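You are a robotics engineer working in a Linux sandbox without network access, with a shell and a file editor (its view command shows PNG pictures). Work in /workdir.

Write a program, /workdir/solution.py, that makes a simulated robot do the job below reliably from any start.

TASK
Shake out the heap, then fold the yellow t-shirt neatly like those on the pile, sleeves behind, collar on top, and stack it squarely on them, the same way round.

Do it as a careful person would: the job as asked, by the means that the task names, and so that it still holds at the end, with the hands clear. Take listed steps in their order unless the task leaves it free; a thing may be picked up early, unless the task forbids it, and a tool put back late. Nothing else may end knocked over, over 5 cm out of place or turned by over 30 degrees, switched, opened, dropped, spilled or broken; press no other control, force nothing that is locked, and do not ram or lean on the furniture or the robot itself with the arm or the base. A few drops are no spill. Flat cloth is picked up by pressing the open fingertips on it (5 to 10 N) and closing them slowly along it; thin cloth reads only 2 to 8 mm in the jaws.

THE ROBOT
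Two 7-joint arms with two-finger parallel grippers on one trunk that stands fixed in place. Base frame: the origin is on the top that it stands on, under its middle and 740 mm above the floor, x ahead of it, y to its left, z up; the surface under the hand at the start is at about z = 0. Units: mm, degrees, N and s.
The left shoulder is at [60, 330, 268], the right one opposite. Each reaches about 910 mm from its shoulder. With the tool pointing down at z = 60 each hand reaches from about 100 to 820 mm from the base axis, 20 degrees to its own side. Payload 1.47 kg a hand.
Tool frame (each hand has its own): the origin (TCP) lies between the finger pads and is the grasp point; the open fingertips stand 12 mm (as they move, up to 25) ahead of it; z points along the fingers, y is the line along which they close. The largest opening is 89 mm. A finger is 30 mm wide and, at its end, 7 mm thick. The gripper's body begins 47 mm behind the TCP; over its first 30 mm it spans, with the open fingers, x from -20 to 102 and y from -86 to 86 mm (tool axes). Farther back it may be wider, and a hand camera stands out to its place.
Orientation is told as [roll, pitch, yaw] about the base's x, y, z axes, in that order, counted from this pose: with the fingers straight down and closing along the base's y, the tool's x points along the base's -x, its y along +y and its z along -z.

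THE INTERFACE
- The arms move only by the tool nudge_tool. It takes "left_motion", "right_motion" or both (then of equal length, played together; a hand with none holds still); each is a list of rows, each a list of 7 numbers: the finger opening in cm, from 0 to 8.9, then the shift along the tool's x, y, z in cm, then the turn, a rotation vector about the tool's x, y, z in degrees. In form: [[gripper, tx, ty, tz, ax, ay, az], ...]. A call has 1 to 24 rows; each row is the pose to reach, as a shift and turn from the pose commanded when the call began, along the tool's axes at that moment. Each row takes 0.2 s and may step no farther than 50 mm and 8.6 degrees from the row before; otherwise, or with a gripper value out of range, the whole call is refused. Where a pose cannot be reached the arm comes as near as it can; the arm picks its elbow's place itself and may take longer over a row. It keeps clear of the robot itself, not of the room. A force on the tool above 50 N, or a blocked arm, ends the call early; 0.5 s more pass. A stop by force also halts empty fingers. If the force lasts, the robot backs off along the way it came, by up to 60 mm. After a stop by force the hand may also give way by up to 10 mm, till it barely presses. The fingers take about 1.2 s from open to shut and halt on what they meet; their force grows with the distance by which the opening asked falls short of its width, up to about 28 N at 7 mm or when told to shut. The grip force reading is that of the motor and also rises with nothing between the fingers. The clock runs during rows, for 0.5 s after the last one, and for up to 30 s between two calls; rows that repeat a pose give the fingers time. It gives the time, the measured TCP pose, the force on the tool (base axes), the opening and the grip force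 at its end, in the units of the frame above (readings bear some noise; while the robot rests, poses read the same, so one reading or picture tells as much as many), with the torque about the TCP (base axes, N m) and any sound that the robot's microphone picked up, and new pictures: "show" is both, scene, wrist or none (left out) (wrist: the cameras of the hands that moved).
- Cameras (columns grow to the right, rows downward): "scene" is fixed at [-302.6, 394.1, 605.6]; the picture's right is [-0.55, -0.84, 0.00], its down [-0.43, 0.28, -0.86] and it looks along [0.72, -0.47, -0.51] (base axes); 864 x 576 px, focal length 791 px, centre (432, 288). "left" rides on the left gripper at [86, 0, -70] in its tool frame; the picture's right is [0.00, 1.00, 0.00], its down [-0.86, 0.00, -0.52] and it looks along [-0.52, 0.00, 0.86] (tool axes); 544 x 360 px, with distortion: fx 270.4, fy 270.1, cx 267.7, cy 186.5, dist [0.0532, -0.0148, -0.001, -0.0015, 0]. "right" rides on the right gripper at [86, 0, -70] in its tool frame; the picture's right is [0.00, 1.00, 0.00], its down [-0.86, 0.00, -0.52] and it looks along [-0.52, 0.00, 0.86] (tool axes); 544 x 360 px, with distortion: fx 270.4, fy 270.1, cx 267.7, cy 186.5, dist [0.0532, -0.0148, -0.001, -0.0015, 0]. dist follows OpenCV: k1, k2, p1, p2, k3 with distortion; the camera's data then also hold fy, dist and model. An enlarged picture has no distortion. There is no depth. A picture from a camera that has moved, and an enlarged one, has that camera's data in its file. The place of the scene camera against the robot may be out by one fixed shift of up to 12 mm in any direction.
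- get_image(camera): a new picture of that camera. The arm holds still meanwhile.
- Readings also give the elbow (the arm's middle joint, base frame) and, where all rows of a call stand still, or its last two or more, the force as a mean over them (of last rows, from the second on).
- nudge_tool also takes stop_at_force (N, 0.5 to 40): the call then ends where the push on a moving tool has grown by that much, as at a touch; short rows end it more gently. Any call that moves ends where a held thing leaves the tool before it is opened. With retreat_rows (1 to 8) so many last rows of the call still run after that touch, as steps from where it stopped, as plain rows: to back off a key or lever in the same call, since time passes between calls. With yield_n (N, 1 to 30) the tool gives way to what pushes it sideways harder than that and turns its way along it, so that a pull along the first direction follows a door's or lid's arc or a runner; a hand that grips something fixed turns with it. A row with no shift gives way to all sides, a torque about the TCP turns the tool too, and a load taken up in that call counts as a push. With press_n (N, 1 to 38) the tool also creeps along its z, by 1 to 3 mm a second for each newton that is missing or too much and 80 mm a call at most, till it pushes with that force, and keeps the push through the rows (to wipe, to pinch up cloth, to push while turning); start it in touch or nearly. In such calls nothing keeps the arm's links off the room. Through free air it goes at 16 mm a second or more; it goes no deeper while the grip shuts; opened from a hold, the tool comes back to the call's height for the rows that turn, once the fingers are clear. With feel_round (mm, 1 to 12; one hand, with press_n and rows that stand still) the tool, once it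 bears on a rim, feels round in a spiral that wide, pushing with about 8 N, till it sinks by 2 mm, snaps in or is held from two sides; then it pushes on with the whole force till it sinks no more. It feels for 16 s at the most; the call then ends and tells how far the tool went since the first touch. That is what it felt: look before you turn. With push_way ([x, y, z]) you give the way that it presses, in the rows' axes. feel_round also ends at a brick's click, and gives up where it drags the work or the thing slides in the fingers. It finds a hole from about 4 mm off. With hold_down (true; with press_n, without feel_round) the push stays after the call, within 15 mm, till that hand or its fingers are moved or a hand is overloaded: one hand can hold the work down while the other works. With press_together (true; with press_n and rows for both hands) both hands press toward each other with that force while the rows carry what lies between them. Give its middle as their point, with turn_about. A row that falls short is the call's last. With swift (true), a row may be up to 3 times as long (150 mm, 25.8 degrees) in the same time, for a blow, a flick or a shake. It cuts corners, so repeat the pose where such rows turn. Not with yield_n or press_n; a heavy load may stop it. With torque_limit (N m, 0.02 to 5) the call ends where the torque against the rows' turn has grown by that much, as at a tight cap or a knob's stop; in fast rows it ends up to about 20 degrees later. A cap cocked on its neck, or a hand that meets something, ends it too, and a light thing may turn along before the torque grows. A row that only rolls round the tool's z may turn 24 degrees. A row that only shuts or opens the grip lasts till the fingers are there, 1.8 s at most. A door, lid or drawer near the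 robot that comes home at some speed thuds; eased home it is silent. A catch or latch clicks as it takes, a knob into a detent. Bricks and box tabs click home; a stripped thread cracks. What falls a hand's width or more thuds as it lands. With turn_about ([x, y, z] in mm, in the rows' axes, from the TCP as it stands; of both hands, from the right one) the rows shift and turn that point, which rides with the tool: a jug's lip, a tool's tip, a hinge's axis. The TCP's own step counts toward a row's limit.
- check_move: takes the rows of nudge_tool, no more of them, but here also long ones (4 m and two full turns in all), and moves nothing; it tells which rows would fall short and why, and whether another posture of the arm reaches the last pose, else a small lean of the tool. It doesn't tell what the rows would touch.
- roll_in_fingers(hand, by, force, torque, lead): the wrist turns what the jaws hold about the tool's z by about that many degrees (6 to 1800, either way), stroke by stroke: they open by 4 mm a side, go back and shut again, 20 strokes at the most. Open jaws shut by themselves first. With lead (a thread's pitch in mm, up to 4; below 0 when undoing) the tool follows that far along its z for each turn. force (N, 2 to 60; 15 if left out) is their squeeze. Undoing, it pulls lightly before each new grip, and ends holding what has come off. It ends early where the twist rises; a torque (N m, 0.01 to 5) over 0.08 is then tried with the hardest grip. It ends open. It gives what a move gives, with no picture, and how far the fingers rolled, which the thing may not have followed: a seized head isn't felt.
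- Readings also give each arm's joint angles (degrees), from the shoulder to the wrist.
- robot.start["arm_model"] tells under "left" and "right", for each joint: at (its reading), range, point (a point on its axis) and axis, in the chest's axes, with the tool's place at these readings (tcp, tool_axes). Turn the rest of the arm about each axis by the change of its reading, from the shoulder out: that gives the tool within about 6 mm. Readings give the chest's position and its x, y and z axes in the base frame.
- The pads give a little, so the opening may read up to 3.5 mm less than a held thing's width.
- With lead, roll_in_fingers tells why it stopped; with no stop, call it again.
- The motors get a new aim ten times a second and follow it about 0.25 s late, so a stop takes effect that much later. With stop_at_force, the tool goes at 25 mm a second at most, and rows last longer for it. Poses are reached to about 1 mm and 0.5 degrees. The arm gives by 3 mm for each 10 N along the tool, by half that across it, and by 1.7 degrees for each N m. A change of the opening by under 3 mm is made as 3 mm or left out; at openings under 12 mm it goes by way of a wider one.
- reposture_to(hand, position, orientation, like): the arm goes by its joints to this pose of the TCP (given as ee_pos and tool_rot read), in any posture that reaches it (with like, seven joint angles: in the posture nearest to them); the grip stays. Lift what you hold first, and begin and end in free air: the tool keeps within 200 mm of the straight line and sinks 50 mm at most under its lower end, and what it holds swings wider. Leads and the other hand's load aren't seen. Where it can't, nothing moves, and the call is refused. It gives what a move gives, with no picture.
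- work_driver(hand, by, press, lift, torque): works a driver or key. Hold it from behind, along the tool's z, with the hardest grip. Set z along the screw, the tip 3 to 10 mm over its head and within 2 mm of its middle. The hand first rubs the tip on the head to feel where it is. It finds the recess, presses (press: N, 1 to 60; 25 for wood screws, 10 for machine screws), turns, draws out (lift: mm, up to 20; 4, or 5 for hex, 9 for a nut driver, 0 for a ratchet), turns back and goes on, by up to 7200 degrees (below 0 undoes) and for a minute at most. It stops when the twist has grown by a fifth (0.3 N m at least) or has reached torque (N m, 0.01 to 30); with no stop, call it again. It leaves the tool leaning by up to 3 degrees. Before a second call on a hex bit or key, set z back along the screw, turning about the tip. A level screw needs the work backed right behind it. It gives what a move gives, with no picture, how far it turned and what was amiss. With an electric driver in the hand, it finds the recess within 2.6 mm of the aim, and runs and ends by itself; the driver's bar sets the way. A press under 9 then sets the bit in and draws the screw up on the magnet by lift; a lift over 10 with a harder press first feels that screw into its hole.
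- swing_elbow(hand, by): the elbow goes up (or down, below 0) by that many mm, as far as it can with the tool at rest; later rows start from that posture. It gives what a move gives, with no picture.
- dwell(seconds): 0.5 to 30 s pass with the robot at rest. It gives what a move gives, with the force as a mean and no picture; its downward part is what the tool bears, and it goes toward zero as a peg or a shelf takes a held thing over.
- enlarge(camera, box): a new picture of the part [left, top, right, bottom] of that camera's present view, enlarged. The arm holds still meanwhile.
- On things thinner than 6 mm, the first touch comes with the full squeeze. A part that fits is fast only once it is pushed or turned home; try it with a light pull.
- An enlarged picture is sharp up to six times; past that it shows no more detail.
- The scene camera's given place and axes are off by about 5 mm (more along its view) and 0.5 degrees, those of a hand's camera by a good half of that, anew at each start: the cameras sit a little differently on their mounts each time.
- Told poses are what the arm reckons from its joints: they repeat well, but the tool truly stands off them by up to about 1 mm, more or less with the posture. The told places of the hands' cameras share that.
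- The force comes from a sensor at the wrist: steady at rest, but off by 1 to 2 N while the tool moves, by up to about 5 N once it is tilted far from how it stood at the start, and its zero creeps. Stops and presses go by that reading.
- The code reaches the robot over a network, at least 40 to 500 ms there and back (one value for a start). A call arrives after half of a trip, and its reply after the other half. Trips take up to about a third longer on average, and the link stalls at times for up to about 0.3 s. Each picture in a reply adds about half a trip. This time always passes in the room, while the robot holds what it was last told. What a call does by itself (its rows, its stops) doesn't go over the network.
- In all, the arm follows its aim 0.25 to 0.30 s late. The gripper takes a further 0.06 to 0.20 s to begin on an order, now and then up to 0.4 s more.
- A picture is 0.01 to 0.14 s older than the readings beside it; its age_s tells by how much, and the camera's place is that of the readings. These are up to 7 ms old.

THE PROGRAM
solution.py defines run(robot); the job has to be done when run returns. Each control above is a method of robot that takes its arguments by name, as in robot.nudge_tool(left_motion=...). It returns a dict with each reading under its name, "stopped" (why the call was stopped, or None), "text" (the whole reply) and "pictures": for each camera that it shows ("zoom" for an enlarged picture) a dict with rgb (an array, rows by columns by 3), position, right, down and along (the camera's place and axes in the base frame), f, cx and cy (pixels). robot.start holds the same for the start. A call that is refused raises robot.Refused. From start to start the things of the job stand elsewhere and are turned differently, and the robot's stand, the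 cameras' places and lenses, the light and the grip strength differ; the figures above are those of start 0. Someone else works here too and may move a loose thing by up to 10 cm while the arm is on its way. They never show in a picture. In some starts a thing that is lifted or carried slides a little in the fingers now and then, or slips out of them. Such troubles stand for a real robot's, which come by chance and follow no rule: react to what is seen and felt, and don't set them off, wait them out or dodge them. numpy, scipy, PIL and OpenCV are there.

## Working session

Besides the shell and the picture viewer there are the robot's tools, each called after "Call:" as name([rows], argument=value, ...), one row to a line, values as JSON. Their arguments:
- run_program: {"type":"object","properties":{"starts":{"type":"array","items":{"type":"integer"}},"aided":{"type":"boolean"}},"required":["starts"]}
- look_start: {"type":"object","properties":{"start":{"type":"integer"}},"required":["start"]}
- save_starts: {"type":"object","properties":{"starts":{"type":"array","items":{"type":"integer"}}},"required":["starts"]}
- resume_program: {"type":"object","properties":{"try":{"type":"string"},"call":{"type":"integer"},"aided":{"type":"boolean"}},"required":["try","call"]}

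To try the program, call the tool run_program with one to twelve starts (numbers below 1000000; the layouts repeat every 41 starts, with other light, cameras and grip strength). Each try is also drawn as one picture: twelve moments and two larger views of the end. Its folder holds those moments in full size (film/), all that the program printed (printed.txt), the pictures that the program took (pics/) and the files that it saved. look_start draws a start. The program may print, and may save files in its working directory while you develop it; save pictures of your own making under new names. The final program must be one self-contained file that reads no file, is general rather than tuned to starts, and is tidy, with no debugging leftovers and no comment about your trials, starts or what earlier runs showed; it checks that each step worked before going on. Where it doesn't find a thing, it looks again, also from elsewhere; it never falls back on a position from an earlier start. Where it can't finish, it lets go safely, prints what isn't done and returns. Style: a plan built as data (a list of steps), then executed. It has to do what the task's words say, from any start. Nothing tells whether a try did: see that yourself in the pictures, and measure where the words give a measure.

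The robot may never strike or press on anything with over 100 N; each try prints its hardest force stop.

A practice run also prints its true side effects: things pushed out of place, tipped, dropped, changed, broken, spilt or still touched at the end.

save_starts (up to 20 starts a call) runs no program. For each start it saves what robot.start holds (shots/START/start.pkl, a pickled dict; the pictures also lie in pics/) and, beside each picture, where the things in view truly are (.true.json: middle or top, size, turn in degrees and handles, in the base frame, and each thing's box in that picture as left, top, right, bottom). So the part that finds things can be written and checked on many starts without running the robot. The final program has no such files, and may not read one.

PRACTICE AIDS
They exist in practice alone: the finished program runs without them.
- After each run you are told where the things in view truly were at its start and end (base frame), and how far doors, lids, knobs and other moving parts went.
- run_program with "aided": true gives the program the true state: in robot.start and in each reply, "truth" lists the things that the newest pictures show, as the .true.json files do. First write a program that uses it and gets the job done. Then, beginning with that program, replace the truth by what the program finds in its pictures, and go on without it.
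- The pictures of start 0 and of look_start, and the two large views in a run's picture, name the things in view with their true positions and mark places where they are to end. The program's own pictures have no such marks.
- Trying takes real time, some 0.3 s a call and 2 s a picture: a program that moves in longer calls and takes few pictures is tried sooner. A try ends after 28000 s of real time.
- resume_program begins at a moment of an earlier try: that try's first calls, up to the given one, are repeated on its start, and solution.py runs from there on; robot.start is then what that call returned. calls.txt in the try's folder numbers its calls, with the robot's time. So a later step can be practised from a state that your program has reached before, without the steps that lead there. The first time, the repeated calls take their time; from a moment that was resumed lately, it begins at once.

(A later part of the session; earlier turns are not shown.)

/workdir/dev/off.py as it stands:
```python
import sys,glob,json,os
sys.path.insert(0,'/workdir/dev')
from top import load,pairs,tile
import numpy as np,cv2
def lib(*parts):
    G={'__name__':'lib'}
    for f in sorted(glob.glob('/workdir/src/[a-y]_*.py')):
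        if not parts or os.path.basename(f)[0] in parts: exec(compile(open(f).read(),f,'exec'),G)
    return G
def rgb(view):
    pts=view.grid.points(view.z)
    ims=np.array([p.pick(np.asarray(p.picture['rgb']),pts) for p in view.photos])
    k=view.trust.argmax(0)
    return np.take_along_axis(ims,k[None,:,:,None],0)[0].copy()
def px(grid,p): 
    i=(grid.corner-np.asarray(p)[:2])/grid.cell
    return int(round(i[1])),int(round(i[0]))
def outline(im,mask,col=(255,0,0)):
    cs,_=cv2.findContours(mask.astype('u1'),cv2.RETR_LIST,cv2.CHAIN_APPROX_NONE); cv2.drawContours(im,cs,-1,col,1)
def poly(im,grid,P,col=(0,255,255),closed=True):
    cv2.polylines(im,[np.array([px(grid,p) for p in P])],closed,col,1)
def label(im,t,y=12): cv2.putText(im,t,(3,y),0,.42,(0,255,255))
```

```bash
cd /workdir; cat dev/skew.py dev/ends.py dev/rgbview.py dev/stage.py; ls runs | tail -30
```

```text
import sys,re; sys.path.insert(0,'/workdir/dev')
from stage import *
ims=[]
for r in sys.argv[1:]:
    L=looks(r); P=[x for x in L if 'stack' in x[0]]
    if not P: continue
    step=''; T={}; piles=None; W=[]
    for l in open(r+'/log.txt'):
        if l.startswith('====='): step=l[6:].strip()
        if l.startswith('FIT (1, -1)'): fit=l
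        if 'press_n' in l and step=='fold it in half': W=re.findall(r' w([\d.]+)',l)
        if l.startswith('    piles'): piles=eval(l[10:].replace('np.float64',''))
        if l.startswith('    truth'):
            m=re.match(r'    truth (.*) box (.*) neck (.*) open (\S+) top (\S+)',l); T[step]=[np.array(eval(m[k])) for k in (1,2,3)]+[piles]
    im,v=picture(P[-1][1],(60,380,-150,150),1.0,22); patch=Patch(v,v.patches(12000)[0]); b=block_around(patch,0); fr=Frame(b.middle,b.angle)
    st=np.linspace(-65,65,14)
    sides=[np.degrees(np.polyfit(st,[fr.local(patch.edge(fr.place(u),s*fr.side))[1] for u in st],1)[0])+b.angle for s in (1,-1)]
    fold=-np.degrees(np.polyfit(st,[fr.local(patch.edge(fr.place(0,u),fr.along))[0] for u in st],1)[0])+b.angle
    n0=T['fold the other side in'][2]; own,box,n1,_=T['fold it in half']
    f=box[np.argsort(-box[:,0])[:2]].mean(0); axis=wrap(angle_of(f-n1))
    own,box,n2,piles=T['stack the shirt']; c,a=piles[0]; pf=Frame(c[:2],a); u,w=pf.local(box[:,:2]); k=np.argsort(-u)[:2]; k=k[np.argsort(w[k])]
    nu,nv=pf.local(n2[:2]); sg=1 if abs(a)<90 else -1
    print(r[5:].ljust(12),'fit %5.1f'%wrap(float(fit.split(']')[1].split()[0]),0,180),'neck',n0[:2],'->',n1[:2],'w',W,'| block %5.1f sides %5.1f %5.1f fold %5.1f axis %5.1f len %3.0f | pile: fold %5.1f axis %5.1f  u %4.0f..%4.0f'%(b.angle,*sides,fold,axis,b.length,-sg*np.degrees((u[k[1]]-u[k[0]])/(w[k[1]]-w[k[0]])),sg*np.degrees((w[k].mean()-nv)/(u[k].mean()-nu)),nu,u[k].mean()))
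    im=np.clip((im.astype(float)-40)*1.6,0,255).astype('u1'); label(im,r[5:]); ims.append(im)
tile(ims,6,'/workdir/pics/a.jpg')
# ends.py runs... : the packet's true corners in the frame of the pile's top shirt (u from its collar edge -114.5 .. fold +114.5)
import sys,re,numpy as np
for r in sys.argv[1:]:
    piles=None; step=''; out=[]
    for l in open(r+'/log.txt'):
        if l.startswith('====='): step=l[6:].strip()
        if l.startswith('BLOCK') and step=='fold it in half': pk=l.strip()[6:]
        if l.startswith('    piles'): piles=eval(l[10:].replace('np.float64',''))
        if l.startswith('    truth') and piles and ('stack' in step or 'back' in step):
            m=re.match(r'    truth (.*) box (.*) neck (.*) open (\S+) top (\S+)',l); own,box,neck=[np.array(eval(m[k])) for k in (1,2,3)]
            if float(m[5])<55: continue
            c,a=piles[0]; a=np.radians(a); R=np.array([[np.cos(a),np.sin(a)],[-np.sin(a),np.cos(a)]]); loc=lambda p:(p[...,:2]-c[:2])@R.T
            b=loc(box); b=b[np.lexsort((b[:,1],b[:,0]>0))]; n=loc(neck)
            low='' if len(piles)<2 else f' low {np.round(loc(np.array(piles[1][0]))).astype(int).tolist()} {piles[1][1]-piles[0][1]:.0f}'
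            out.append(f"   {step[:5]:5} collar end {np.round(b[:2]).astype(int).tolist()} fold end {np.round(b[2:]).astype(int).tolist()} neck {np.round(n).astype(int).tolist()} z{neck[2]:.0f} top {m[5]}{low}")
    print(r[5:],'packet',locals().get('pk')); print('\n'.join(out[:1]+out[-1:]))
# rgbview.py cols width n runs... : the last n one-hand pictures of each run, cropped round the middle
import sys,glob; sys.path.insert(0,'/workdir/dev')
from off import *
G=lib(); globals().update(G)
cols=int(sys.argv[1]); res=float(sys.argv[2]); sel=eval('slice(%s)'%sys.argv[3]); ims=[]
for r in sys.argv[4:]:
    for p in [p for p in pairs(r) if len(p)==1][sel]:
        c=load(p[0]); z=55; o=np.array(c['position']); a=np.array(c['along']); m=(o+a*(z-o[2])/a[2])[:2]
        v=TopView([Photo(c)],Grid(m[0]+np.array([-170,170]),m[1]+np.array([-170,170]),res),z)
        im=rgb(v); im=np.clip(im*(150/np.percentile(im,90)),0,255).astype('u1'); label(im,r.split('/')[-1]+' '+p[0].split('/')[-1][:3]); ims.append(im)
tile(ims,cols,'/workdir/pics/a.jpg')
# stage.py cols res "step name" k runs... : the k-th look (slice) inside that step, from the log's order
import sys,re; sys.path.insert(0,'/workdir/dev')
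from off import *
G=lib(); G.pop('__name__'); globals().update(G)
def looks(r):
    P=[p for p in pairs(r) if len(p)==2]; out=[]; step='-'; k=0
    for l in open(r+'/log.txt'):
        if l.startswith('====='): step=l[6:].strip()
        if l.startswith('#') and "'show': 'wrist'" in l and '| l ' in l and '| r ' in l and k<len(P): out.append((step,P[k])); k+=1
    return out
def picture(p,W,res,z=5):
    v=TopView([Photo(load(f)) for f in p],Grid(W[:2],W[2:],res),z); pts=v.grid.points(z)
    ims=np.array([ph.pick(np.asarray(ph.picture['rgb']),pts) for ph in v.photos]).astype(float)
    both=(v.trust>0).all(0)
    for im in ims: im*=(np.array([150,135,70])/np.median(im[both&v.cloth],0)) if (both&v.cloth).sum()>50 else 1
    im=np.clip((ims*v.trust[...,None]).sum(0)/np.maximum(v.trust.sum(0),1e-12)[...,None],0,255).astype('u1')
    return im,v
if __name__=='__main__':
    cols=int(sys.argv[1]); res=float(sys.argv[2]); sel=eval('slice(%s)'%sys.argv[4]); ims=[]
    W=[int(x) for x in os.environ.get('WIN','50,560,-250,250').split(',')]
    for r in sys.argv[5:]:
        for s,p in [x for x in looks(r) if re.search(sys.argv[3],x[0])][sel]:
            im,v=picture(p,W,res); label(im,r.split('/')[-1][4:]+' '+p[0].split('/')[-1][:3]); ims.append(im)
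    tile(ims,cols,'/workdir/pics/a.jpg')
039_start22
039_start27
039_start5
039_start6
039_start7
039_start8
040_start0
040_start10
040_start11
040_start12
040_start16
040_start19
040_start22
040_start23
040_start27
040_start3
040_start6
040_start9
041_start0
041_start11
041_start16
041_start18
041_start19
041_start2
041_start22
041_start27
041_start5
041_start6
041_start8
041_start9
```

```bash
cd /workdir; PYTHONPATH=dev python dev/rgbview.py 6 1.1 " -1,None" runs/041_*; PYTHONPATH=dev python dev/ends.py runs/041_*
```

```text
041_start0 packet [207.9, 1.9] -1.1 209.8 177.5
   stack collar end [[-79, -98], [-105, 78]] fold end [[109, -85], [106, 89]] neck [-98, -11] z43 top 81.0 low [-10, -3] -4
   push  collar end [[-79, -101], [-105, 72]] fold end [[113, -88], [106, 85]] neck [-100, -16] z43 top 80.0 low [-11, -3] -1
041_start11 packet [192.6, 5.7] -3.0 194.1 181.0
   stack collar end [[-269, 143], [-82, 148]] fold end [[-289, 311], [-109, 332]] neck [-222, 232] z32 top 59.0 low [-17, 6] -1
   push  collar end [[-80, -103], [-93, 91]] fold end [[105, -88], [103, 99]] neck [-99, 9] z43 top 81.0 low [-1, 0] -1
041_start16 packet [182.6, 5.8] -2.2 191.8 191.4
   stack collar end [[-97, -85], [-90, 96]] fold end [[113, -90], [115, 99]] neck [-99, 4] z43 top 75.0 low [-6, 5] -2
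   push  collar end [[-98, -86], [-89, 96]] fold end [[114, -89], [116, 97]] neck [-100, 2] z43 top 75.0 low [-3, 1] -1
041_start18 packet [191.1, 1.6] -1.7 202.4 169.4
   stack collar end [[-84, -96], [-86, 102]] fold end [[112, -82], [111, 95]] neck [-88, 0] z43 top 75.0 low [-9, 4] -3
   push  collar end [[-85, -99], [-86, 99]] fold end [[111, -86], [113, 90]] neck [-90, -2] z43 top 75.0 low [-5, 7] -2
041_start19 packet [200.3, -6.7] -1.0 215.1 178.7
   stack collar end [[-79, -93], [-83, 89]] fold end [[104, -89], [116, 84]] neck [-88, -2] z43 top 81.0 low [-10, -2] 358
   push  collar end [[-81, -92], [-82, 89]] fold end [[107, -92], [120, 81]] neck [-90, -3] z43 top 80.0 low [-11, -3] 0
041_start2 packet [201.0, -2.4] 1.6 201.0 178.9
   stack collar end [[-61, -96], [-66, 84]] fold end [[120, -82], [113, 85]] neck [-72, 4] z43 top 87.0 low [-6, -2] -3
   push  collar end [[-58, -96], [-61, 82]] fold end [[128, -85], [125, 83]] neck [-68, 3] z43 top 86.0 low [1, -1] -1
041_start22 packet [208.7, -4.8] 0.7 201.8 179.8
   stack collar end [[261, 154], [70, 158]] fold end [[270, 328], [77, 336]] neck [275, 242] z2 top 58.0 low [-5, -2] -4
   push  collar end [[-81, -81], [-76, 86]] fold end [[109, -96], [111, 87]] neck [-88, 7] z43 top 85.0 low [1, -1] 0
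041_start27 packet [181.9, 4.4] -4.4 213.0 182.7
   stack collar end [[-53, 159], [-246, 163]] fold end [[-67, 335], [-246, 337]] neck [-230, 254] z28 top 55.0 low [-8, 4] -3
   push  collar end [[-81, -99], [-77, 109]] fold end [[113, -80], [106, 94]] neck [-98, 6] z43 top 75.0 low [-4, 2] -3
041_start5 packet [206.5, -7.1] 0.3 202.4 175.6
   stack collar end [[-103, -77], [-114, 77]] fold end [[100, -86], [102, 96]] neck [-103, 22] z43 top 81.0 low [-9, -3] -3
   push  collar end [[-107, -79], [-115, 77]] fold end [[98, -93], [106, 89]] neck [-107, 22] z43 top 80.0 low [-3, 4] -1
041_start6 packet [206.3, -17.9] 2.2 208.3 171.4
   stack collar end [[-85, -90], [-105, 79]] fold end [[112, -77], [105, 96]] neck [-99, -12] z43 top 79.0 low [-10, -3] -3
   push  collar end [[-87, -93], [-105, 77]] fold end [[113, -82], [108, 90]] neck [-102, -14] z43 top 79.0 low [-5, 5] -2
041_start8 packet [191.3, 2.5] 0.7 209.1 171.5
   stack collar end [[-252, 149], [-62, 152]] fold end [[-66, 328], [-254, 328]] neck [-222, 246] z35 top 55.0 low [-6, -3] -1
   push  collar end [[-81, -87], [-85, 91]] fold end [[115, -87], [115, 88]] neck [-83, 10] z44 top 76.0 low [-7, -4] -2
041_start9 packet [185.3, -3.7] -1.0 192.3 177.4
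Traceback (most recent call last):
  File "/workdir/dev/rgbview.py", line 3, in <module>
    from off import *
  File "/workdir/dev/off.py", line 3, in <module>
    from top import load,pairs,tile
  File "/workdir/dev/top.py", line 3, in <module>
    from ortho import *
  File "/workdir/dev/ortho.py", line 2, in <module>
    import numpy as np, cv2
ModuleNotFoundError: No module named 'cv2'
```

```bash
cd /workdir; echo $PYTHONPATH; python dev/rgbview.py 4 0.8 " -1,None" runs/041_*; cat runs/041_start0/printed.txt | head -40
```

```text
(no output)
```

View /workdir/pics/a.jpg

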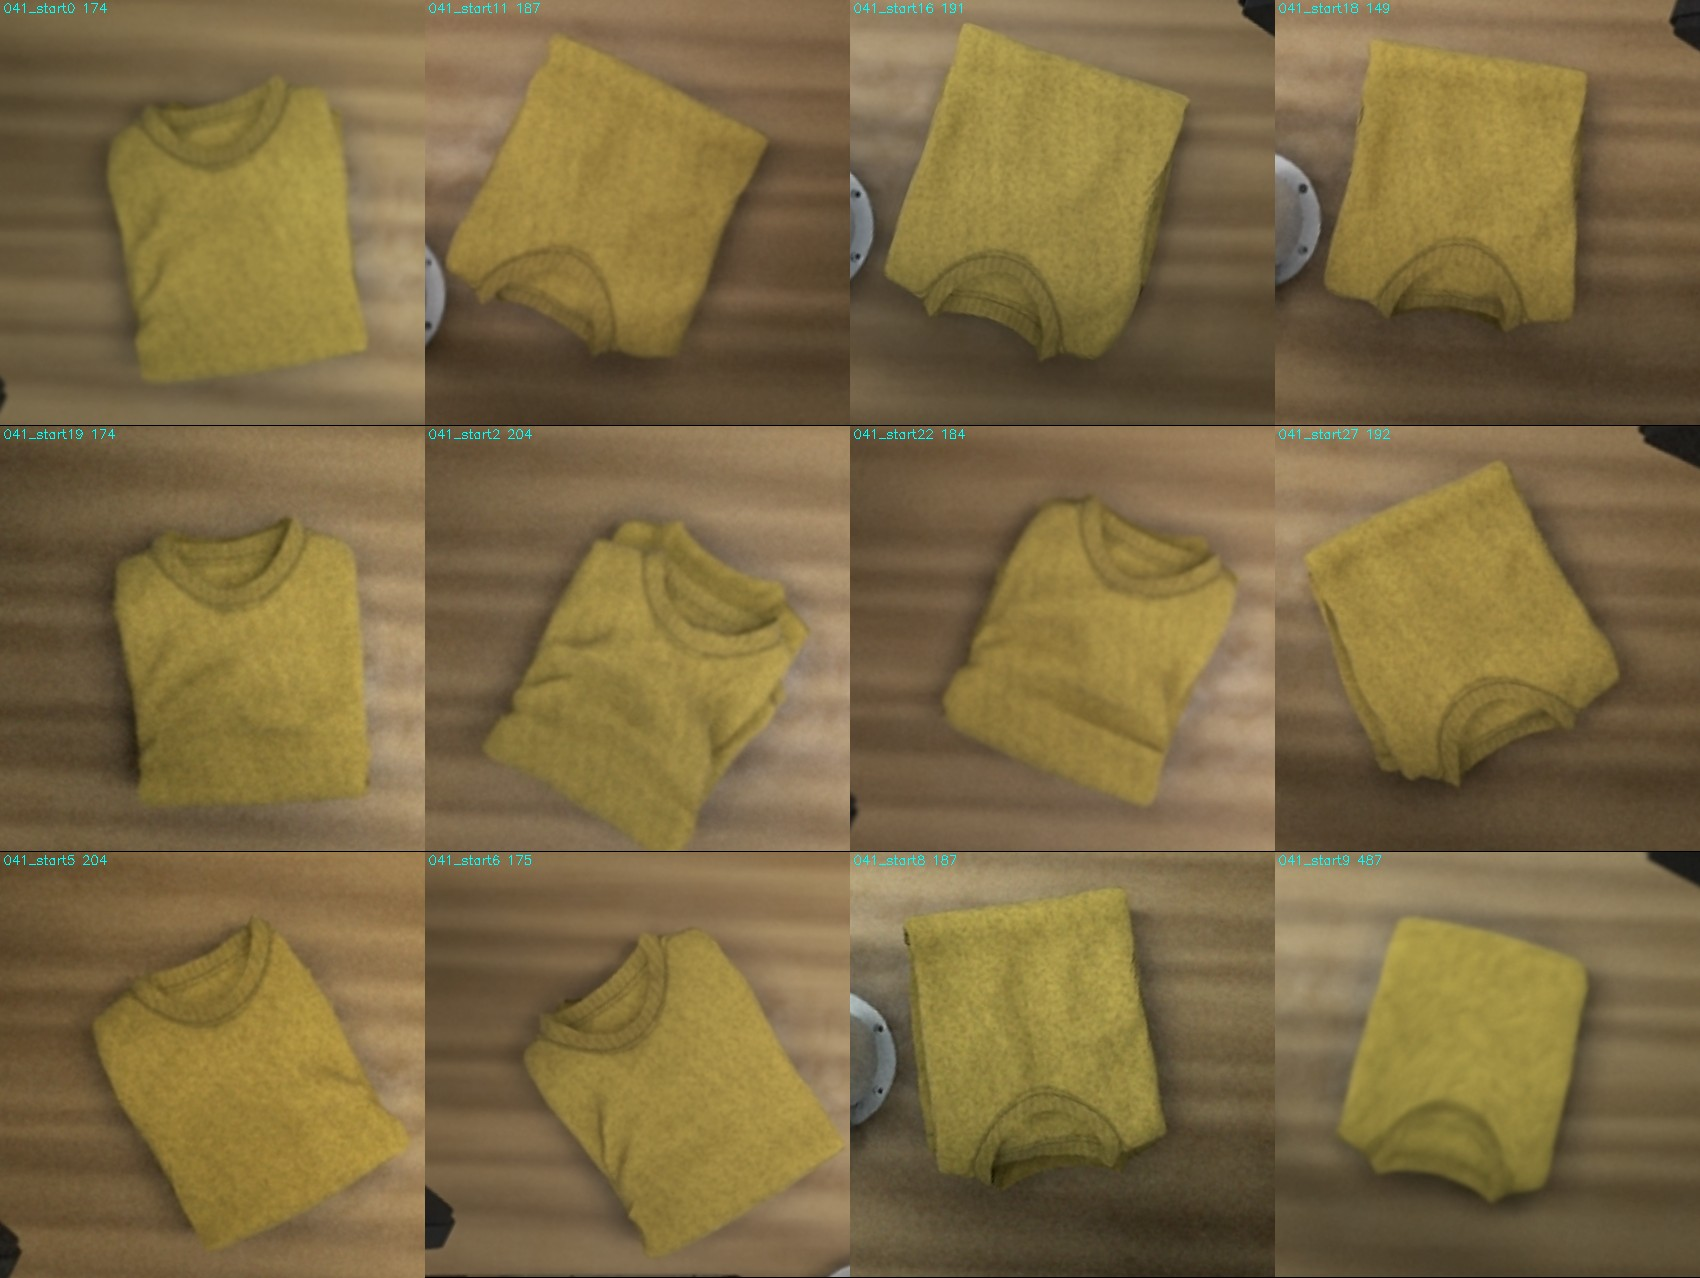

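```bash
cd /workdir; for s in 2 22 19 8 18; do echo "== $s"; grep VARIANT runs/041_start$s/log.txt; awk '/===== stack the shirt/{f=1} /CHECK stack/{f=0} f' runs/041_start$s/log.txt | grep -E '^#|PILE' | grep -v check | cut -c1-260 | sed -n '2,14p'; done
```

```text
== 2
VARIANT Bite(opening=40, inset=42, surface=6)
#134 [1521s t=313.7] repos {'like': [71, -4, -40, 85, 13, 120, -144]}  | l [329, 110, 440] [0, 26, 0] F[0.1, 0.1, -0.1] w88.9 e98 j66,-4,-35,85,13,120,-144
#136 [1527s t=319.7] nudge {'swift': True}  | l [275, 67, 127] [-45, -4, -87] F[0.1, 0.0, -0.2] w49.9 e153 j28,11,4,126,27,82,111 | r [277, -68, 126] [45, -4, 89] F[-0.1, 0.0, 0.6] w49.5 e158 j27,12,6,124,25,83,110
#137 [1529s t=321.1] nudge   | l [310, 66, 42] [-45, -5, -87] F[0.1, 0.2, -0.2] w49.9 e215 j27,26,4,120,26,73,106 | r [311, -67, 42] [45, -4, 90] F[0.0, 0.0, 0.4] w49.5 e218 j27,27,5,119,24,74,105
#138 [1536s t=322.6] nudge   | l [276, 67, 42] [-45, -5, -87] F[0.1, 0.2, 0.0] w49.9 e197 j29,22,5,127,28,70,106 | r [277, -68, 42] [45, -4, 90] F[0.0, -0.3, 0.1] w49.5 e201 j28,23,6,126,26,71,105
#139 [1558s t=324.9] nudge   | l [276, 67, 42] [-45, -5, -87] F[0.1, -0.2, 0.1] w8.8 e197 j29,22,5,127,28,70,106 | r [278, -69, 42] [45, -4, 90] F[-0.3, -0.1, 0.2] w7.9 e201 j28,23,6,126,26,71,105
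#140 [1597s t=328.3] nudge   | l [277, 70, 314] [-18, -5, -88] F[0.3, -1.5, -0.7] w8.4 e13 j30,-20,8,122,18,89,126 | r [280, -71, 313] [18, -5, 91] F[-0.4, 1.4, 0.1] w7.7 e18 j29,-18,8,121,17,90,123
#141 [1639s t=332.3] nudge   | l [507, 332, 281] [0, -5, -87] F[0.5, -2.2, -0.3] w7.9 e81 j14,-6,-16,115,3,71,90 | r [510, 190, 285] [-16, -4, 94] F[0.0, 3.0, -0.1] w7.7 e203 j42,34,16,66,-20,68,146
#142 [1680s t=336.0] nudge   | l [287, 316, 85] [-12, -4, -86] F[2.4, -1.3, 3.7] w7.9 e-19 j13,-26,-15,166,-2,51,95 | r [291, 175, 84] [-1, -5, 93] F[1.5, 1.6, 3.3] w7.7 e165 j46,25,20,112,-10,40,159
#143 [1699s t=337.8] nudge   | l [286, 316, 85] [-11, -4, -86] F[-0.4, 0.0, 0.6] w34.1 e-20 j13,-26,-15,166,-2,51,95 | r [290, 175, 81] [0, -5, 93] F[-0.1, 0.6, 0.8] w33.7 e166 j46,26,21,112,-10,40,158
#144 [1710s t=339.8] nudge   | l [274, 317, 181] [-24, -3, -86] F[0.4, -0.1, 0.0] w34.1 e-25 j12,-28,-12,149,0,82,96 | r [277, 176, 182] [0, -5, 94] F[0.4, 0.4, 0.3] w33.7 e134 j45,16,23,108,-5,54,156
#146 [1714s t=344.5] nudge {'swift': True}  | r [399, -300, 400] [-4, 9, -25] F[0.0, 0.3, 0.3] w88.9 e36 j38,-19,-26,104,-6,103,-142
#147 [1719s t=350.5] repos {'like': [4, 1, 0, 86, 9, 119, -162]}  | l [410, 265, 400] [0, 28, 11] F[0.3, 0.0, -0.4] w34.1 e118 j11,1,-7,86,9,119,-162
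#148 [1721s t=352.2] nudge {'show': 'wrist'}  | l [410, 265, 400] [0, 28, 11] F[0.2, 0.0, -0.3] w88.9 e118 j11,1,-7,86,9,119,-162
== 22
VARIANT Bite(opening=40, inset=42, surface=6)
#127 [1403s t=290.7] repos {'like': [71, -3, -40, 84, 13, 120, -144]}  | l [330, 109, 440] [0, 26, 0] F[-0.2, -0.1, -0.4] w88.7 e98 j57,-3,-26,84,13,120,-145
#129 [1408s t=296.7] nudge {'swift': True}  | l [285, 64, 127] [-45, -4, -88] F[-0.3, 0.1, 0.2] w49.6 e166 j21,13,12,123,25,82,112 | r [286, -74, 127] [45, -5, 89] F[0.4, 0.9, 0.2] w50.0 e162 j25,13,6,124,24,83,109
#130 [1409s t=298.0] nudge   | l [319, 65, 41] [-45, -5, -88] F[-0.5, -0.1, -0.2] w49.6 e228 j21,28,10,118,22,73,108 | r [320, -72, 42] [45, -4, 89] F[0.6, 0.9, -0.2] w50.0 e223 j25,28,6,118,23,75,106
#131 [1416s t=299.6] nudge   | l [284, 64, 42] [-45, -4, -88] F[-0.6, -0.2, -0.1] w50.0 e209 j22,24,12,125,25,70,108 | r [286, -72, 42] [45, -4, 89] F[0.7, 1.0, 0.0] w50.0 e206 j26,24,7,125,25,71,106
#132 [1433s t=301.3] nudge   | l [284, 64, 42] [-45, -5, -88] F[-0.5, -0.3, -0.2] w7.6 e209 j22,24,12,125,25,70,108 | r [286, -72, 42] [45, -4, 88] F[0.7, 1.1, -0.3] w8.4 e206 j26,24,7,125,25,71,106
#133 [1483s t=304.6] nudge   | l [286, 67, 314] [-18, -5, -89] F[-0.4, -2.3, -0.7] w7.2 e16 j23,-18,14,120,19,90,124 | r [287, -76, 313] [18, -5, 90] F[0.3, 2.6, -0.4] w8.0 e16 j27,-19,9,121,17,90,122
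#134 [1529s t=308.5] nudge   | l [504, 332, 283] [0, -5, -85] F[-0.1, -2.4, -0.5] w7.2 e77 j5,-7,-8,116,4,71,91 | r [509, 189, 284] [-16, -4, 95] F[-0.3, 1.9, 0.0] w8.0 e204 j41,34,17,67,-21,68,146
#135 [1574s t=312.3] nudge   | l [285, 314, 83] [-14, -4, -85] F[1.1, -2.0, 3.1] w7.6 e-8 j7,-24,-8,164,3,52,93 | r [290, 171, 83] [0, -5, 95] F[1.0, 2.1, 3.5] w8.0 e166 j44,25,22,113,-10,40,157
#136 [1597s t=314.2] nudge   | l [285, 314, 83] [-13, -4, -85] F[-1.1, -0.7, 0.5] w34.4 e-10 j7,-24,-8,165,2,52,93 | r [289, 170, 82] [0, -5, 94] F[-0.2, 0.5, 0.9] w34.0 e167 j44,25,22,113,-10,40,157
#137 [1609s t=316.1] nudge   | l [270, 313, 180] [-24, -3, -84] F[-0.6, -0.3, -0.5] w34.4 e-31 j6,-28,-6,150,3,82,95 | r [277, 170, 181] [0, -5, 94] F[0.0, 0.4, -0.1] w34.0 e134 j43,15,25,109,-4,53,154
#139 [1612s t=320.8] nudge {'swift': True}  | r [401, -300, 401] [-4, 9, -25] F[0.2, 0.3, 0.0] w88.3 e37 j36,-18,-25,103,-5,103,-143
#140 [1615s t=326.8] repos {'like': [5, 1, 0, 87, 8, 119, -162]}  | l [408, 262, 400] [0, 28, 11] F[-0.4, -0.2, -0.6] w34.4 e118 j10,1,-5,87,9,119,-162
#141 [1616s t=328.5] nudge {'show': 'wrist'}  | l [408, 262, 400] [0, 28, 11] F[-0.5, -0.2, -0.5] w88.7 e118 j10,1,-5,87,9,119,-162
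== 19
VARIANT Bite(opening=60, inset=20, surface=6)
#119 [1306s t=267.2] repos {'like': [71, -3, -40, 84, 13, 120, -144]}  | l [329, 110, 440] [0, 26, 0] F[0.0, -0.5, 0.0] w88.8 e97 j65,-4,-34,85,13,120,-144
#121 [1312s t=273.3] nudge {'swift': True}  | l [278, 60, 127] [-46, -4, -89] F[0.2, -0.5, 0.0] w49.6 e161 j28,13,5,123,26,83,110 | r [283, -75, 127] [45, -4, 87] F[2.3, -0.1, 1.2] w49.6 e155 j28,12,3,125,26,82,110
#122 [1313s t=274.6] nudge   | l [314, 59, 42] [-45, -5, -89] F[0.3, -0.5, -0.1] w50.0 e221 j28,28,4,117,25,75,106 | r [317, -76, 42] [45, -5, 88] F[2.4, 0.1, 1.2] w49.6 e218 j27,27,2,119,25,75,104
#123 [1322s t=276.2] nudge   | l [280, 60, 41] [-45, -4, -89] F[0.2, -0.5, 0.2] w50.0 e201 j29,24,5,125,27,71,106 | r [281, -75, 42] [45, -4, 87] F[2.1, 0.1, 1.1] w49.6 e198 j29,22,3,127,27,71,105
#124 [1342s t=278.1] nudge   | l [280, 60, 41] [-45, -4, -89] F[0.1, -0.8, 0.3] w7.2 e202 j29,24,5,125,27,71,106 | r [282, -75, 42] [45, -4, 87] F[1.8, 0.5, 1.0] w7.6 e198 j29,22,3,127,27,71,105
#125 [1390s t=281.5] nudge   | l [286, 62, 317] [-18, -5, -90] F[-0.2, -2.6, -0.5] w7.2 e25 j30,-17,8,119,17,90,124 | r [284, -79, 317] [18, -5, 88] F[1.0, 2.1, 0.3] w7.2 e17 j32,-19,4,121,16,90,125
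#126 [1428s t=285.4] nudge   | l [502, 322, 288] [0, -5, -88] F[-0.1, -2.4, 0.0] w6.8 e76 j15,-7,-16,115,3,72,90 | r [502, 181, 290] [-12, -5, 92] F[0.0, 1.6, 0.4] w7.2 e200 j43,33,12,66,-13,71,144
#127 [1476s t=289.4] nudge   | l [278, 315, 83] [-14, -4, -88] F[1.5, -2.9, 3.7] w7.2 e-15 j13,-26,-14,166,-2,53,94 | r [278, 173, 83] [-1, -5, 92] F[2.2, 2.5, 4.0] w7.2 e152 j50,23,17,114,-8,38,159
#128 [1500s t=291.2] nudge   | l [279, 315, 83] [-13, -4, -88] F[-0.7, -0.5, 1.1] w34.0 e-17 j13,-26,-14,166,-2,52,94 | r [278, 172, 83] [-1, -5, 92] F[0.0, 0.2, 1.2] w34.0 e152 j50,23,17,115,-8,38,160
#129 [1512s t=293.2] nudge   | l [265, 313, 181] [-24, -4, -87] F[0.2, -0.5, 0.0] w34.0 e-35 j12,-30,-12,150,0,82,95 | r [263, 172, 178] [1, -4, 92] F[0.4, 0.5, 0.6] w34.0 e126 j49,14,19,109,-3,53,157
#131 [1515s t=297.9] nudge {'swift': True}  | r [401, -300, 401] [-4, 9, -25] F[0.7, 0.1, 0.8] w88.8 e41 j47,-20,-33,103,-8,103,-140
#132 [1519s t=303.9] repos {'like': [6, 0, 0, 88, 8, 119, -162]}  | l [401, 258, 400] [0, 28, 10] F[0.0, -0.4, -0.3] w34.0 e111 j14,0,-9,88,8,119,-162
#133 [1521s t=305.6] nudge {'show': 'wrist'}  | l [401, 258, 400] [0, 28, 10] F[-0.2, -0.6, 0.0] w88.8 e111 j14,0,-8,88,8,119,-162
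== 8
VARIANT Bite(opening=60, inset=20, surface=6)
#124 [1480s t=288.0] repos {'like': [71, -3, -40, 84, 13, 120, -144]}  | r [329, -110, 440] [0, 26, 0] F[0.1, -0.3, 0.1] w88.7 e99 j66,-3,-36,84,13,120,-144
#126 [1484s t=293.7] nudge {'swift': True}  | l [264, 68, 126] [-45, -4, -87] F[0.5, -0.1, -2.1] w49.6 e146 j28,10,5,128,27,81,111 | r [271, -62, 127] [45, -4, 89] F[-0.3, -0.4, 0.5] w50.0 e154 j29,12,5,125,26,82,110
#127 [1485s t=294.9] nudge   | l [297, 68, 42] [-45, -5, -87] F[0.9, 0.0, -2.2] w49.6 e210 j28,25,4,122,26,73,105 | r [304, -60, 41] [45, -4, 89] F[-0.2, -0.4, 0.4] w50.0 e216 j28,27,4,119,25,74,106
#128 [1491s t=296.3] nudge   | l [263, 67, 42] [-45, -5, -87] F[1.2, 0.3, -2.3] w49.6 e192 j29,21,6,129,28,69,106 | r [271, -61, 42] [45, -4, 89] F[0.5, 0.0, 0.3] w50.0 e197 j30,22,5,126,27,70,106
#129 [1510s t=298.5] nudge   | l [264, 67, 42] [-45, -5, -87] F[0.3, 0.1, -2.1] w8.0 e192 j29,21,6,129,28,69,106 | r [271, -60, 42] [45, -4, 89] F[0.0, -0.3, 0.2] w7.2 e197 j30,22,5,126,27,70,106
#130 [1540s t=301.7] nudge   | l [271, 70, 313] [-18, -5, -88] F[0.4, -1.6, -1.2] w7.6 e8 j30,-21,9,123,18,89,126 | r [275, -65, 313] [18, -5, 90] F[-0.1, 2.0, -0.1] w7.2 e16 j30,-19,8,122,18,89,125
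#131 [1572s t=305.1] nudge   | l [256, -168, 258] [0, -5, -90] F[0.1, -1.3, 0.1] w7.6 e112 j40,9,29,104,-3,64,161 | r [270, -302, 256] [28, -5, 89] F[-0.3, 1.4, 0.3] w6.8 e-27 j20,-29,-16,138,1,98,97
#132 [1608s t=308.3] nudge   | l [447, -166, 84] [0, -5, -89] F[-1.5, -1.5, 3.0] w8.0 e228 j36,38,19,91,-11,49,149 | r [449, -300, 84] [0, -5, 91] F[-1.2, 1.6, 2.7] w7.2 e110 j24,-1,-21,145,9,36,85
#133 [1621s t=309.7] nudge   | l [447, -165, 82] [0, -5, -89] F[0.4, 0.3, 0.4] w34.0 e228 j36,38,19,91,-11,48,148 | r [449, -300, 83] [0, -5, 91] F[0.4, -0.3, 0.2] w34.0 e110 j24,0,-21,145,9,36,85
#134 [1630s t=311.6] nudge   | l [458, -165, 182] [0, -5, -89] F[0.1, -0.3, 0.0] w34.0 e212 j36,33,20,83,-8,62,146 | r [459, -300, 182] [0, -5, 91] F[0.4, -0.2, 0.2] w34.0 e61 j22,-11,-19,136,2,54,91
#136 [1634s t=316.1] nudge {'swift': True}  | l [402, 299, 402] [5, 9, 25] F[0.3, 0.3, 0.0] w88.7 e35 j2,-15,2,102,1,103,-151
#137 [1638s t=321.8] repos {'like': [8, 1, 0, 87, 8, 119, -162]}  | r [402, -244, 399] [0, 28, -8] F[0.0, -0.5, 0.0] w34.0 e114 j25,0,-17,87,8,119,-162
#138 [1640s t=323.4] nudge {'show': 'wrist'}  | r [402, -244, 400] [0, 28, -8] F[0.2, -0.4, 0.1] w88.7 e114 j25,0,-17,87,8,119,-162
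== 18
VARIANT Bite(opening=60, inset=20, surface=6)
#88 [971s t=215.3] repos {'like': [71, -3, -40, 84, 13, 121, -145]}  | r [330, -110, 441] [0, 26, 0] F[-0.2, 0.1, 0.7] w88.7 e98 j54,-3,-24,84,14,121,-145
#90 [975s t=221.5] nudge {'swift': True}  | l [270, 62, 127] [-45, -4, -90] F[0.3, 0.3, -0.4] w49.6 e155 j28,12,6,125,26,82,110 | r [263, -63, 126] [45, -4, 87] F[-0.2, 0.4, 0.9] w49.9 e151 j17,10,17,128,26,80,113
#91 [977s t=222.9] nudge   | l [305, 60, 42] [-45, -5, -90] F[0.2, 0.5, -0.7] w49.6 e216 j28,27,5,120,25,74,106 | r [297, -65, 41] [45, -4, 86] F[-0.1, 0.0, 0.5] w49.9 e220 j18,26,15,123,23,70,109
#92 [984s t=224.5] nudge   | l [269, 62, 42] [-45, -5, -90] F[0.3, 0.2, -0.3] w49.6 e197 j29,22,6,127,27,70,106 | r [263, -63, 42] [45, -4, 86] F[0.1, 0.2, 0.8] w49.9 e201 j19,21,16,130,26,67,109
#93 [1003s t=226.3] nudge   | l [270, 62, 42] [-45, -5, -90] F[0.2, 0.1, -0.2] w7.2 e197 j29,22,6,127,27,70,106 | r [264, -62, 42] [45, -4, 86] F[-0.4, 0.4, 0.6] w6.7 e202 j19,22,16,130,26,67,109
#94 [1044s t=229.7] nudge   | l [272, 65, 314] [-18, -5, -91] F[0.0, -1.7, -0.9] w6.7 e15 j30,-19,9,122,18,90,124 | r [267, -66, 313] [18, -5, 88] F[-0.1, 2.1, 0.1] w6.7 e-5 j19,-22,18,123,21,90,124
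#95 [1055s t=230.9] swing {'by': 200}  | r [267, -66, 313] [18, -5, 88] F[-0.1, 1.8, 0.2] w6.7 e-5 j19,-22,18,123,21,90,124
#96 [1091s t=234.6] nudge   | l [224, -164, 257] [0, -5, -94] F[0.0, -1.8, -0.8] w6.7 e101 j39,6,33,107,-2,63,159 | r [230, -296, 256] [38, -2, 86] F[-0.3, 1.8, 0.0] w6.7 e-25 j12,-27,-8,139,4,105,99
#97 [1135s t=238.1] nudge   | l [413, -177, 84] [0, -5, -94] F[-2.0, -1.1, 2.5] w6.7 e219 j38,37,20,94,-11,48,147 | r [404, -308, 83] [0, -5, 86] F[-2.4, 1.7, 5.2] w6.4 e70 j11,-8,-10,153,6,35,90
#98 [1157s t=240.2] nudge   | l [413, -177, 83] [0, -5, -94] F[0.1, 0.1, -0.4] w33.9 e219 j38,37,20,94,-11,48,147 | r [404, -308, 83] [0, -5, 86] F[0.5, 0.4, 0.2] w33.6 e69 j11,-8,-10,154,6,35,90
#99 [1169s t=242.4] nudge   | l [424, -176, 180] [0, -5, -94] F[-0.2, -0.1, -0.3] w33.9 e201 j37,30,21,86,-9,61,145 | r [415, -310, 180] [0, -5, 86] F[-0.3, 0.6, 0.0] w33.6 e13 j9,-20,-8,145,3,54,94
#101 [1172s t=247.3] nudge {'swift': True}  | l [399, 301, 399] [4, 9, 25] F[0.2, 0.2, -0.5] w88.7 e30 j11,-16,-5,104,0,102,-149
#102 [1176s t=253.3] repos {'like': [9, -7, 0, 95, 8, 119, -163]}  | r [364, -245, 400] [0, 28, -6] F[0.1, 0.3, 0.3] w33.6 e76 j12,-7,-2,96,8,118,-162
```

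```bash
cd /workdir; grep -nE '^#16[0-9] |^#17[0-2] |HARDEST' runs/041_start9/log.txt | cut -c1-330 | sed -n 1,24p; sed -n '/^#166 /,/^#170 /p' runs/041_start9/log.txt | grep -v '^#' | cut -c1-400; cat dev/calib2.py; cat runs/041_start9/calls.txt | sed -n 165,171p | cut -c1-400
```

```text
265:#160 [1624s t=378.1] nudge {'show': 'wrist', 'swift': True}  | l [330, 110, 438] [0, 26, 0] F[-0.2, -0.4, 0.4] w88.3 e97 j66,-4,-35,85,13,120,-144 | r [330, -110, 440] [0, 26, 0] F[-0.1, -0.2, -0.5] w88.7 e98 j58,-3,-28,84,14,120,-145
271:#162 [1627s t=383.2] nudge {'swift': True}  | l [119, 68, 112] [0, 0, 135] F[0.0, -0.5, 0.2] w44.3 e-27 j55,-33,25,165,18,47,19 | r [264, -72, 111] [0, 0, 135] F[0.2, -0.1, -0.3] w44.0 e18 j33,-17,19,155,8,42,91
272:#163 [1634s t=384.6] nudge   | l [120, 68, 32] [0, 0, 135] F[-0.1, -0.2, 3.3] w44.3 e24 j51,-14,31,169,17,24,21 | r [264, -71, 33] [0, 0, 135] F[-0.7, -0.5, 5.5] w44.3 e86 j30,-1,22,158,1,24,95
273:#164 [1702s t=390.5] nudge {'press_n': 8}  | l [120, 66, 32] [0, 0, 135] F[-0.5, -0.7, 7.4] w8.1 e25 j51,-13,31,169,17,23,21 | r [264, -70, 33] [0, 0, 136] F[0.2, -0.1, 7.3] w4.7 e86 j30,-1,22,158,2,24,95
274:#165 [1726s t=393.5] nudge   | l [311, 123, 409] [0, 0, 89] F[-0.4, -5.4, -0.6] w6.8 e10 j50,-27,-7,112,-4,95,-48 | r [309, -125, 410] [0, 0, 89] F[0.3, 4.6, -0.8] w4.7 e-36 j18,-29,15,113,7,95,122
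275:#166 [1733s t=394.8] nudge {'stop_at_force': 2} STOP stopped in row 2 (right hand): the force on the tool changed by as much as was asked; the commanded pose now lies on the row's line, as far along as the tool got | l [312, 126, 410] [0, 0, 89] F[-0.1, -5.5, -0.7] w6.8 e10 j50,-27,-8,112,-3,95,-48 | r [309, -127, 410] [0, 0
276:#167 [1745s t=396.8] nudge {'swift': True}  | l [309, 122, 410] [1, 0, 89] F[0.0, -3.0, -0.3] w6.8 e9 j49,-26,-6,112,-2,95,-48 | r [309, -122, 410] [0, 0, 89] F[-0.2, 2.6, -0.8] w4.7 e-36 j16,-28,16,112,8,96,122
277:#168 [1751s t=397.9] swing {'by': 200}  | r [309, -122, 410] [0, 0, 89] F[-0.1, 2.5, -0.9] w4.7 e-36 j16,-28,16,112,8,96,122
278:#169 [1765s t=400.7] nudge  STOP stopped in row 7 (right hand): the arm was blocked (upper arm on something outside); the commanded pose is now the measured one | l [136, 122, 393] [5, 0, 89] F[0.0, -3.0, -0.6] w6.8 e-47 j53,-46,6,126,9,102,-32 | r [140, -121, 393] [5, 0, 89] F[0.0, 1.9, -0.5] w4.7 e-116 j27,-49,18,125,18,10
279:    HARDEST ['hardest press of base, trunk or arm so far: 52 N']
281:#170 [1786s t=403.9] nudge   | l [308, 121, 60] [0, 0, 89] F[-0.2, -2.5, -0.3] w6.8 e73 j49,-8,-9,158,-3,30,-49 | r [312, -120, 61] [0, 0, 89] F[0.1, 1.7, 1.0] w4.7 e59 j18,-8,23,158,7,30,126
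282:#171 [1797s t=405.7] nudge   | l [308, 121, 60] [0, 0, 89] F[-0.1, -0.6, -0.1] w45.0 e72 j49,-8,-9,158,-3,30,-49 | r [311, -120, 60] [0, 0, 89] F[0.0, -0.1, -0.1] w44.3 e59 j18,-8,23,158,7,30,126
283:#172 [1803s t=407.0] nudge   | l [309, 121, 160] [0, 0, 89] F[0.1, -0.5, 0.0] w45.0 e17 j48,-24,-8,152,-4,52,-48 | r [311, -120, 161] [0, 0, 89] F[0.1, 0.0, -0.6] w45.0 e-16 j22,-24,18,151,10,52,123
    HARDEST ['hardest press of base, trunk or arm so far: 52 N']
PRINT shake out the heap: stopped in row 7 (right hand): the arm was blocked (upper arm on something outside); the commanded pose is now the measured one
import sys,re; sys.path.insert(0,'/workdir/dev')
from stage import *
np.set_printoptions(linewidth=220,precision=0,suppress=True)
ims=[];R=[]
for r in sys.argv[1:]:
    L=[x for x in looks(r) if re.search('turn|spread|smooth',x[0])]
    step=''
    for l in open(r+'/log.txt'):
        if l.startswith('====='): step=l
        if l.startswith('    truth') and re.search('turn|spread|smooth',step): neck=np.array(eval(re.search(r'neck (.*) open',l)[1]))
    v=TopView([Photo(load(f)) for f in L[-1][1]],BENCH,3); p=min((Patch(v,m) for m in v.patches(12000)),key=lambda p:abs(p.middle[1]))
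    f,m=fit_outline(p); d=p.depth(f.place(*shirt_edges().T)); h=len(d)//2
    sh=(d[6:11].mean()-d[h+6:h+11].mean())/2/0.39
    u,w=f.local(p.places); top=(u<18)&(np.abs(w)<130); cen=w[top].mean()
    # mirror symmetry of the top edge
    vs=np.arange(-140,141.); prof=np.array([f.local(p.edge(f.place(100,x),-f.along))[0] for x in vs])
    cost=[np.abs(np.diff(np.interp(s+np.arange(0,101,10),vs,prof)-np.interp(s-np.arange(0,101,10),vs,prof))).sum() for s in range(-25,26)]
    tv=f.local(neck[:2]); R.append([tv[1],sh,cen,np.argmin(cost)-25])
    print(r[5:].ljust(12),'miss %.1f %4.1f'%(m.mean(),m.max()),'truth u %.0f v %3.0f | shoulder %3.0f centroid %3.0f mirror %3.0f'%(*tv,sh,cen,np.argmin(cost)-25))
R=np.array(R); print(R[:,0].std(),[(np.round((R[:,k]-R[:,0]).std(),1),np.round((R[:,k]-R[:,0]).mean(),1),np.round(np.polyfit(R[:,k],R[:,0],1)[0],2)) for k in (1,2,3)])
165 393.5 s nudge_tool
166 394.8 s nudge_tool
167 396.8 s nudge_tool
168 397.9 s swing_elbow
169 400.7 s nudge_tool
170 403.9 s nudge_tool
171 405.7 s nudge_tool
```

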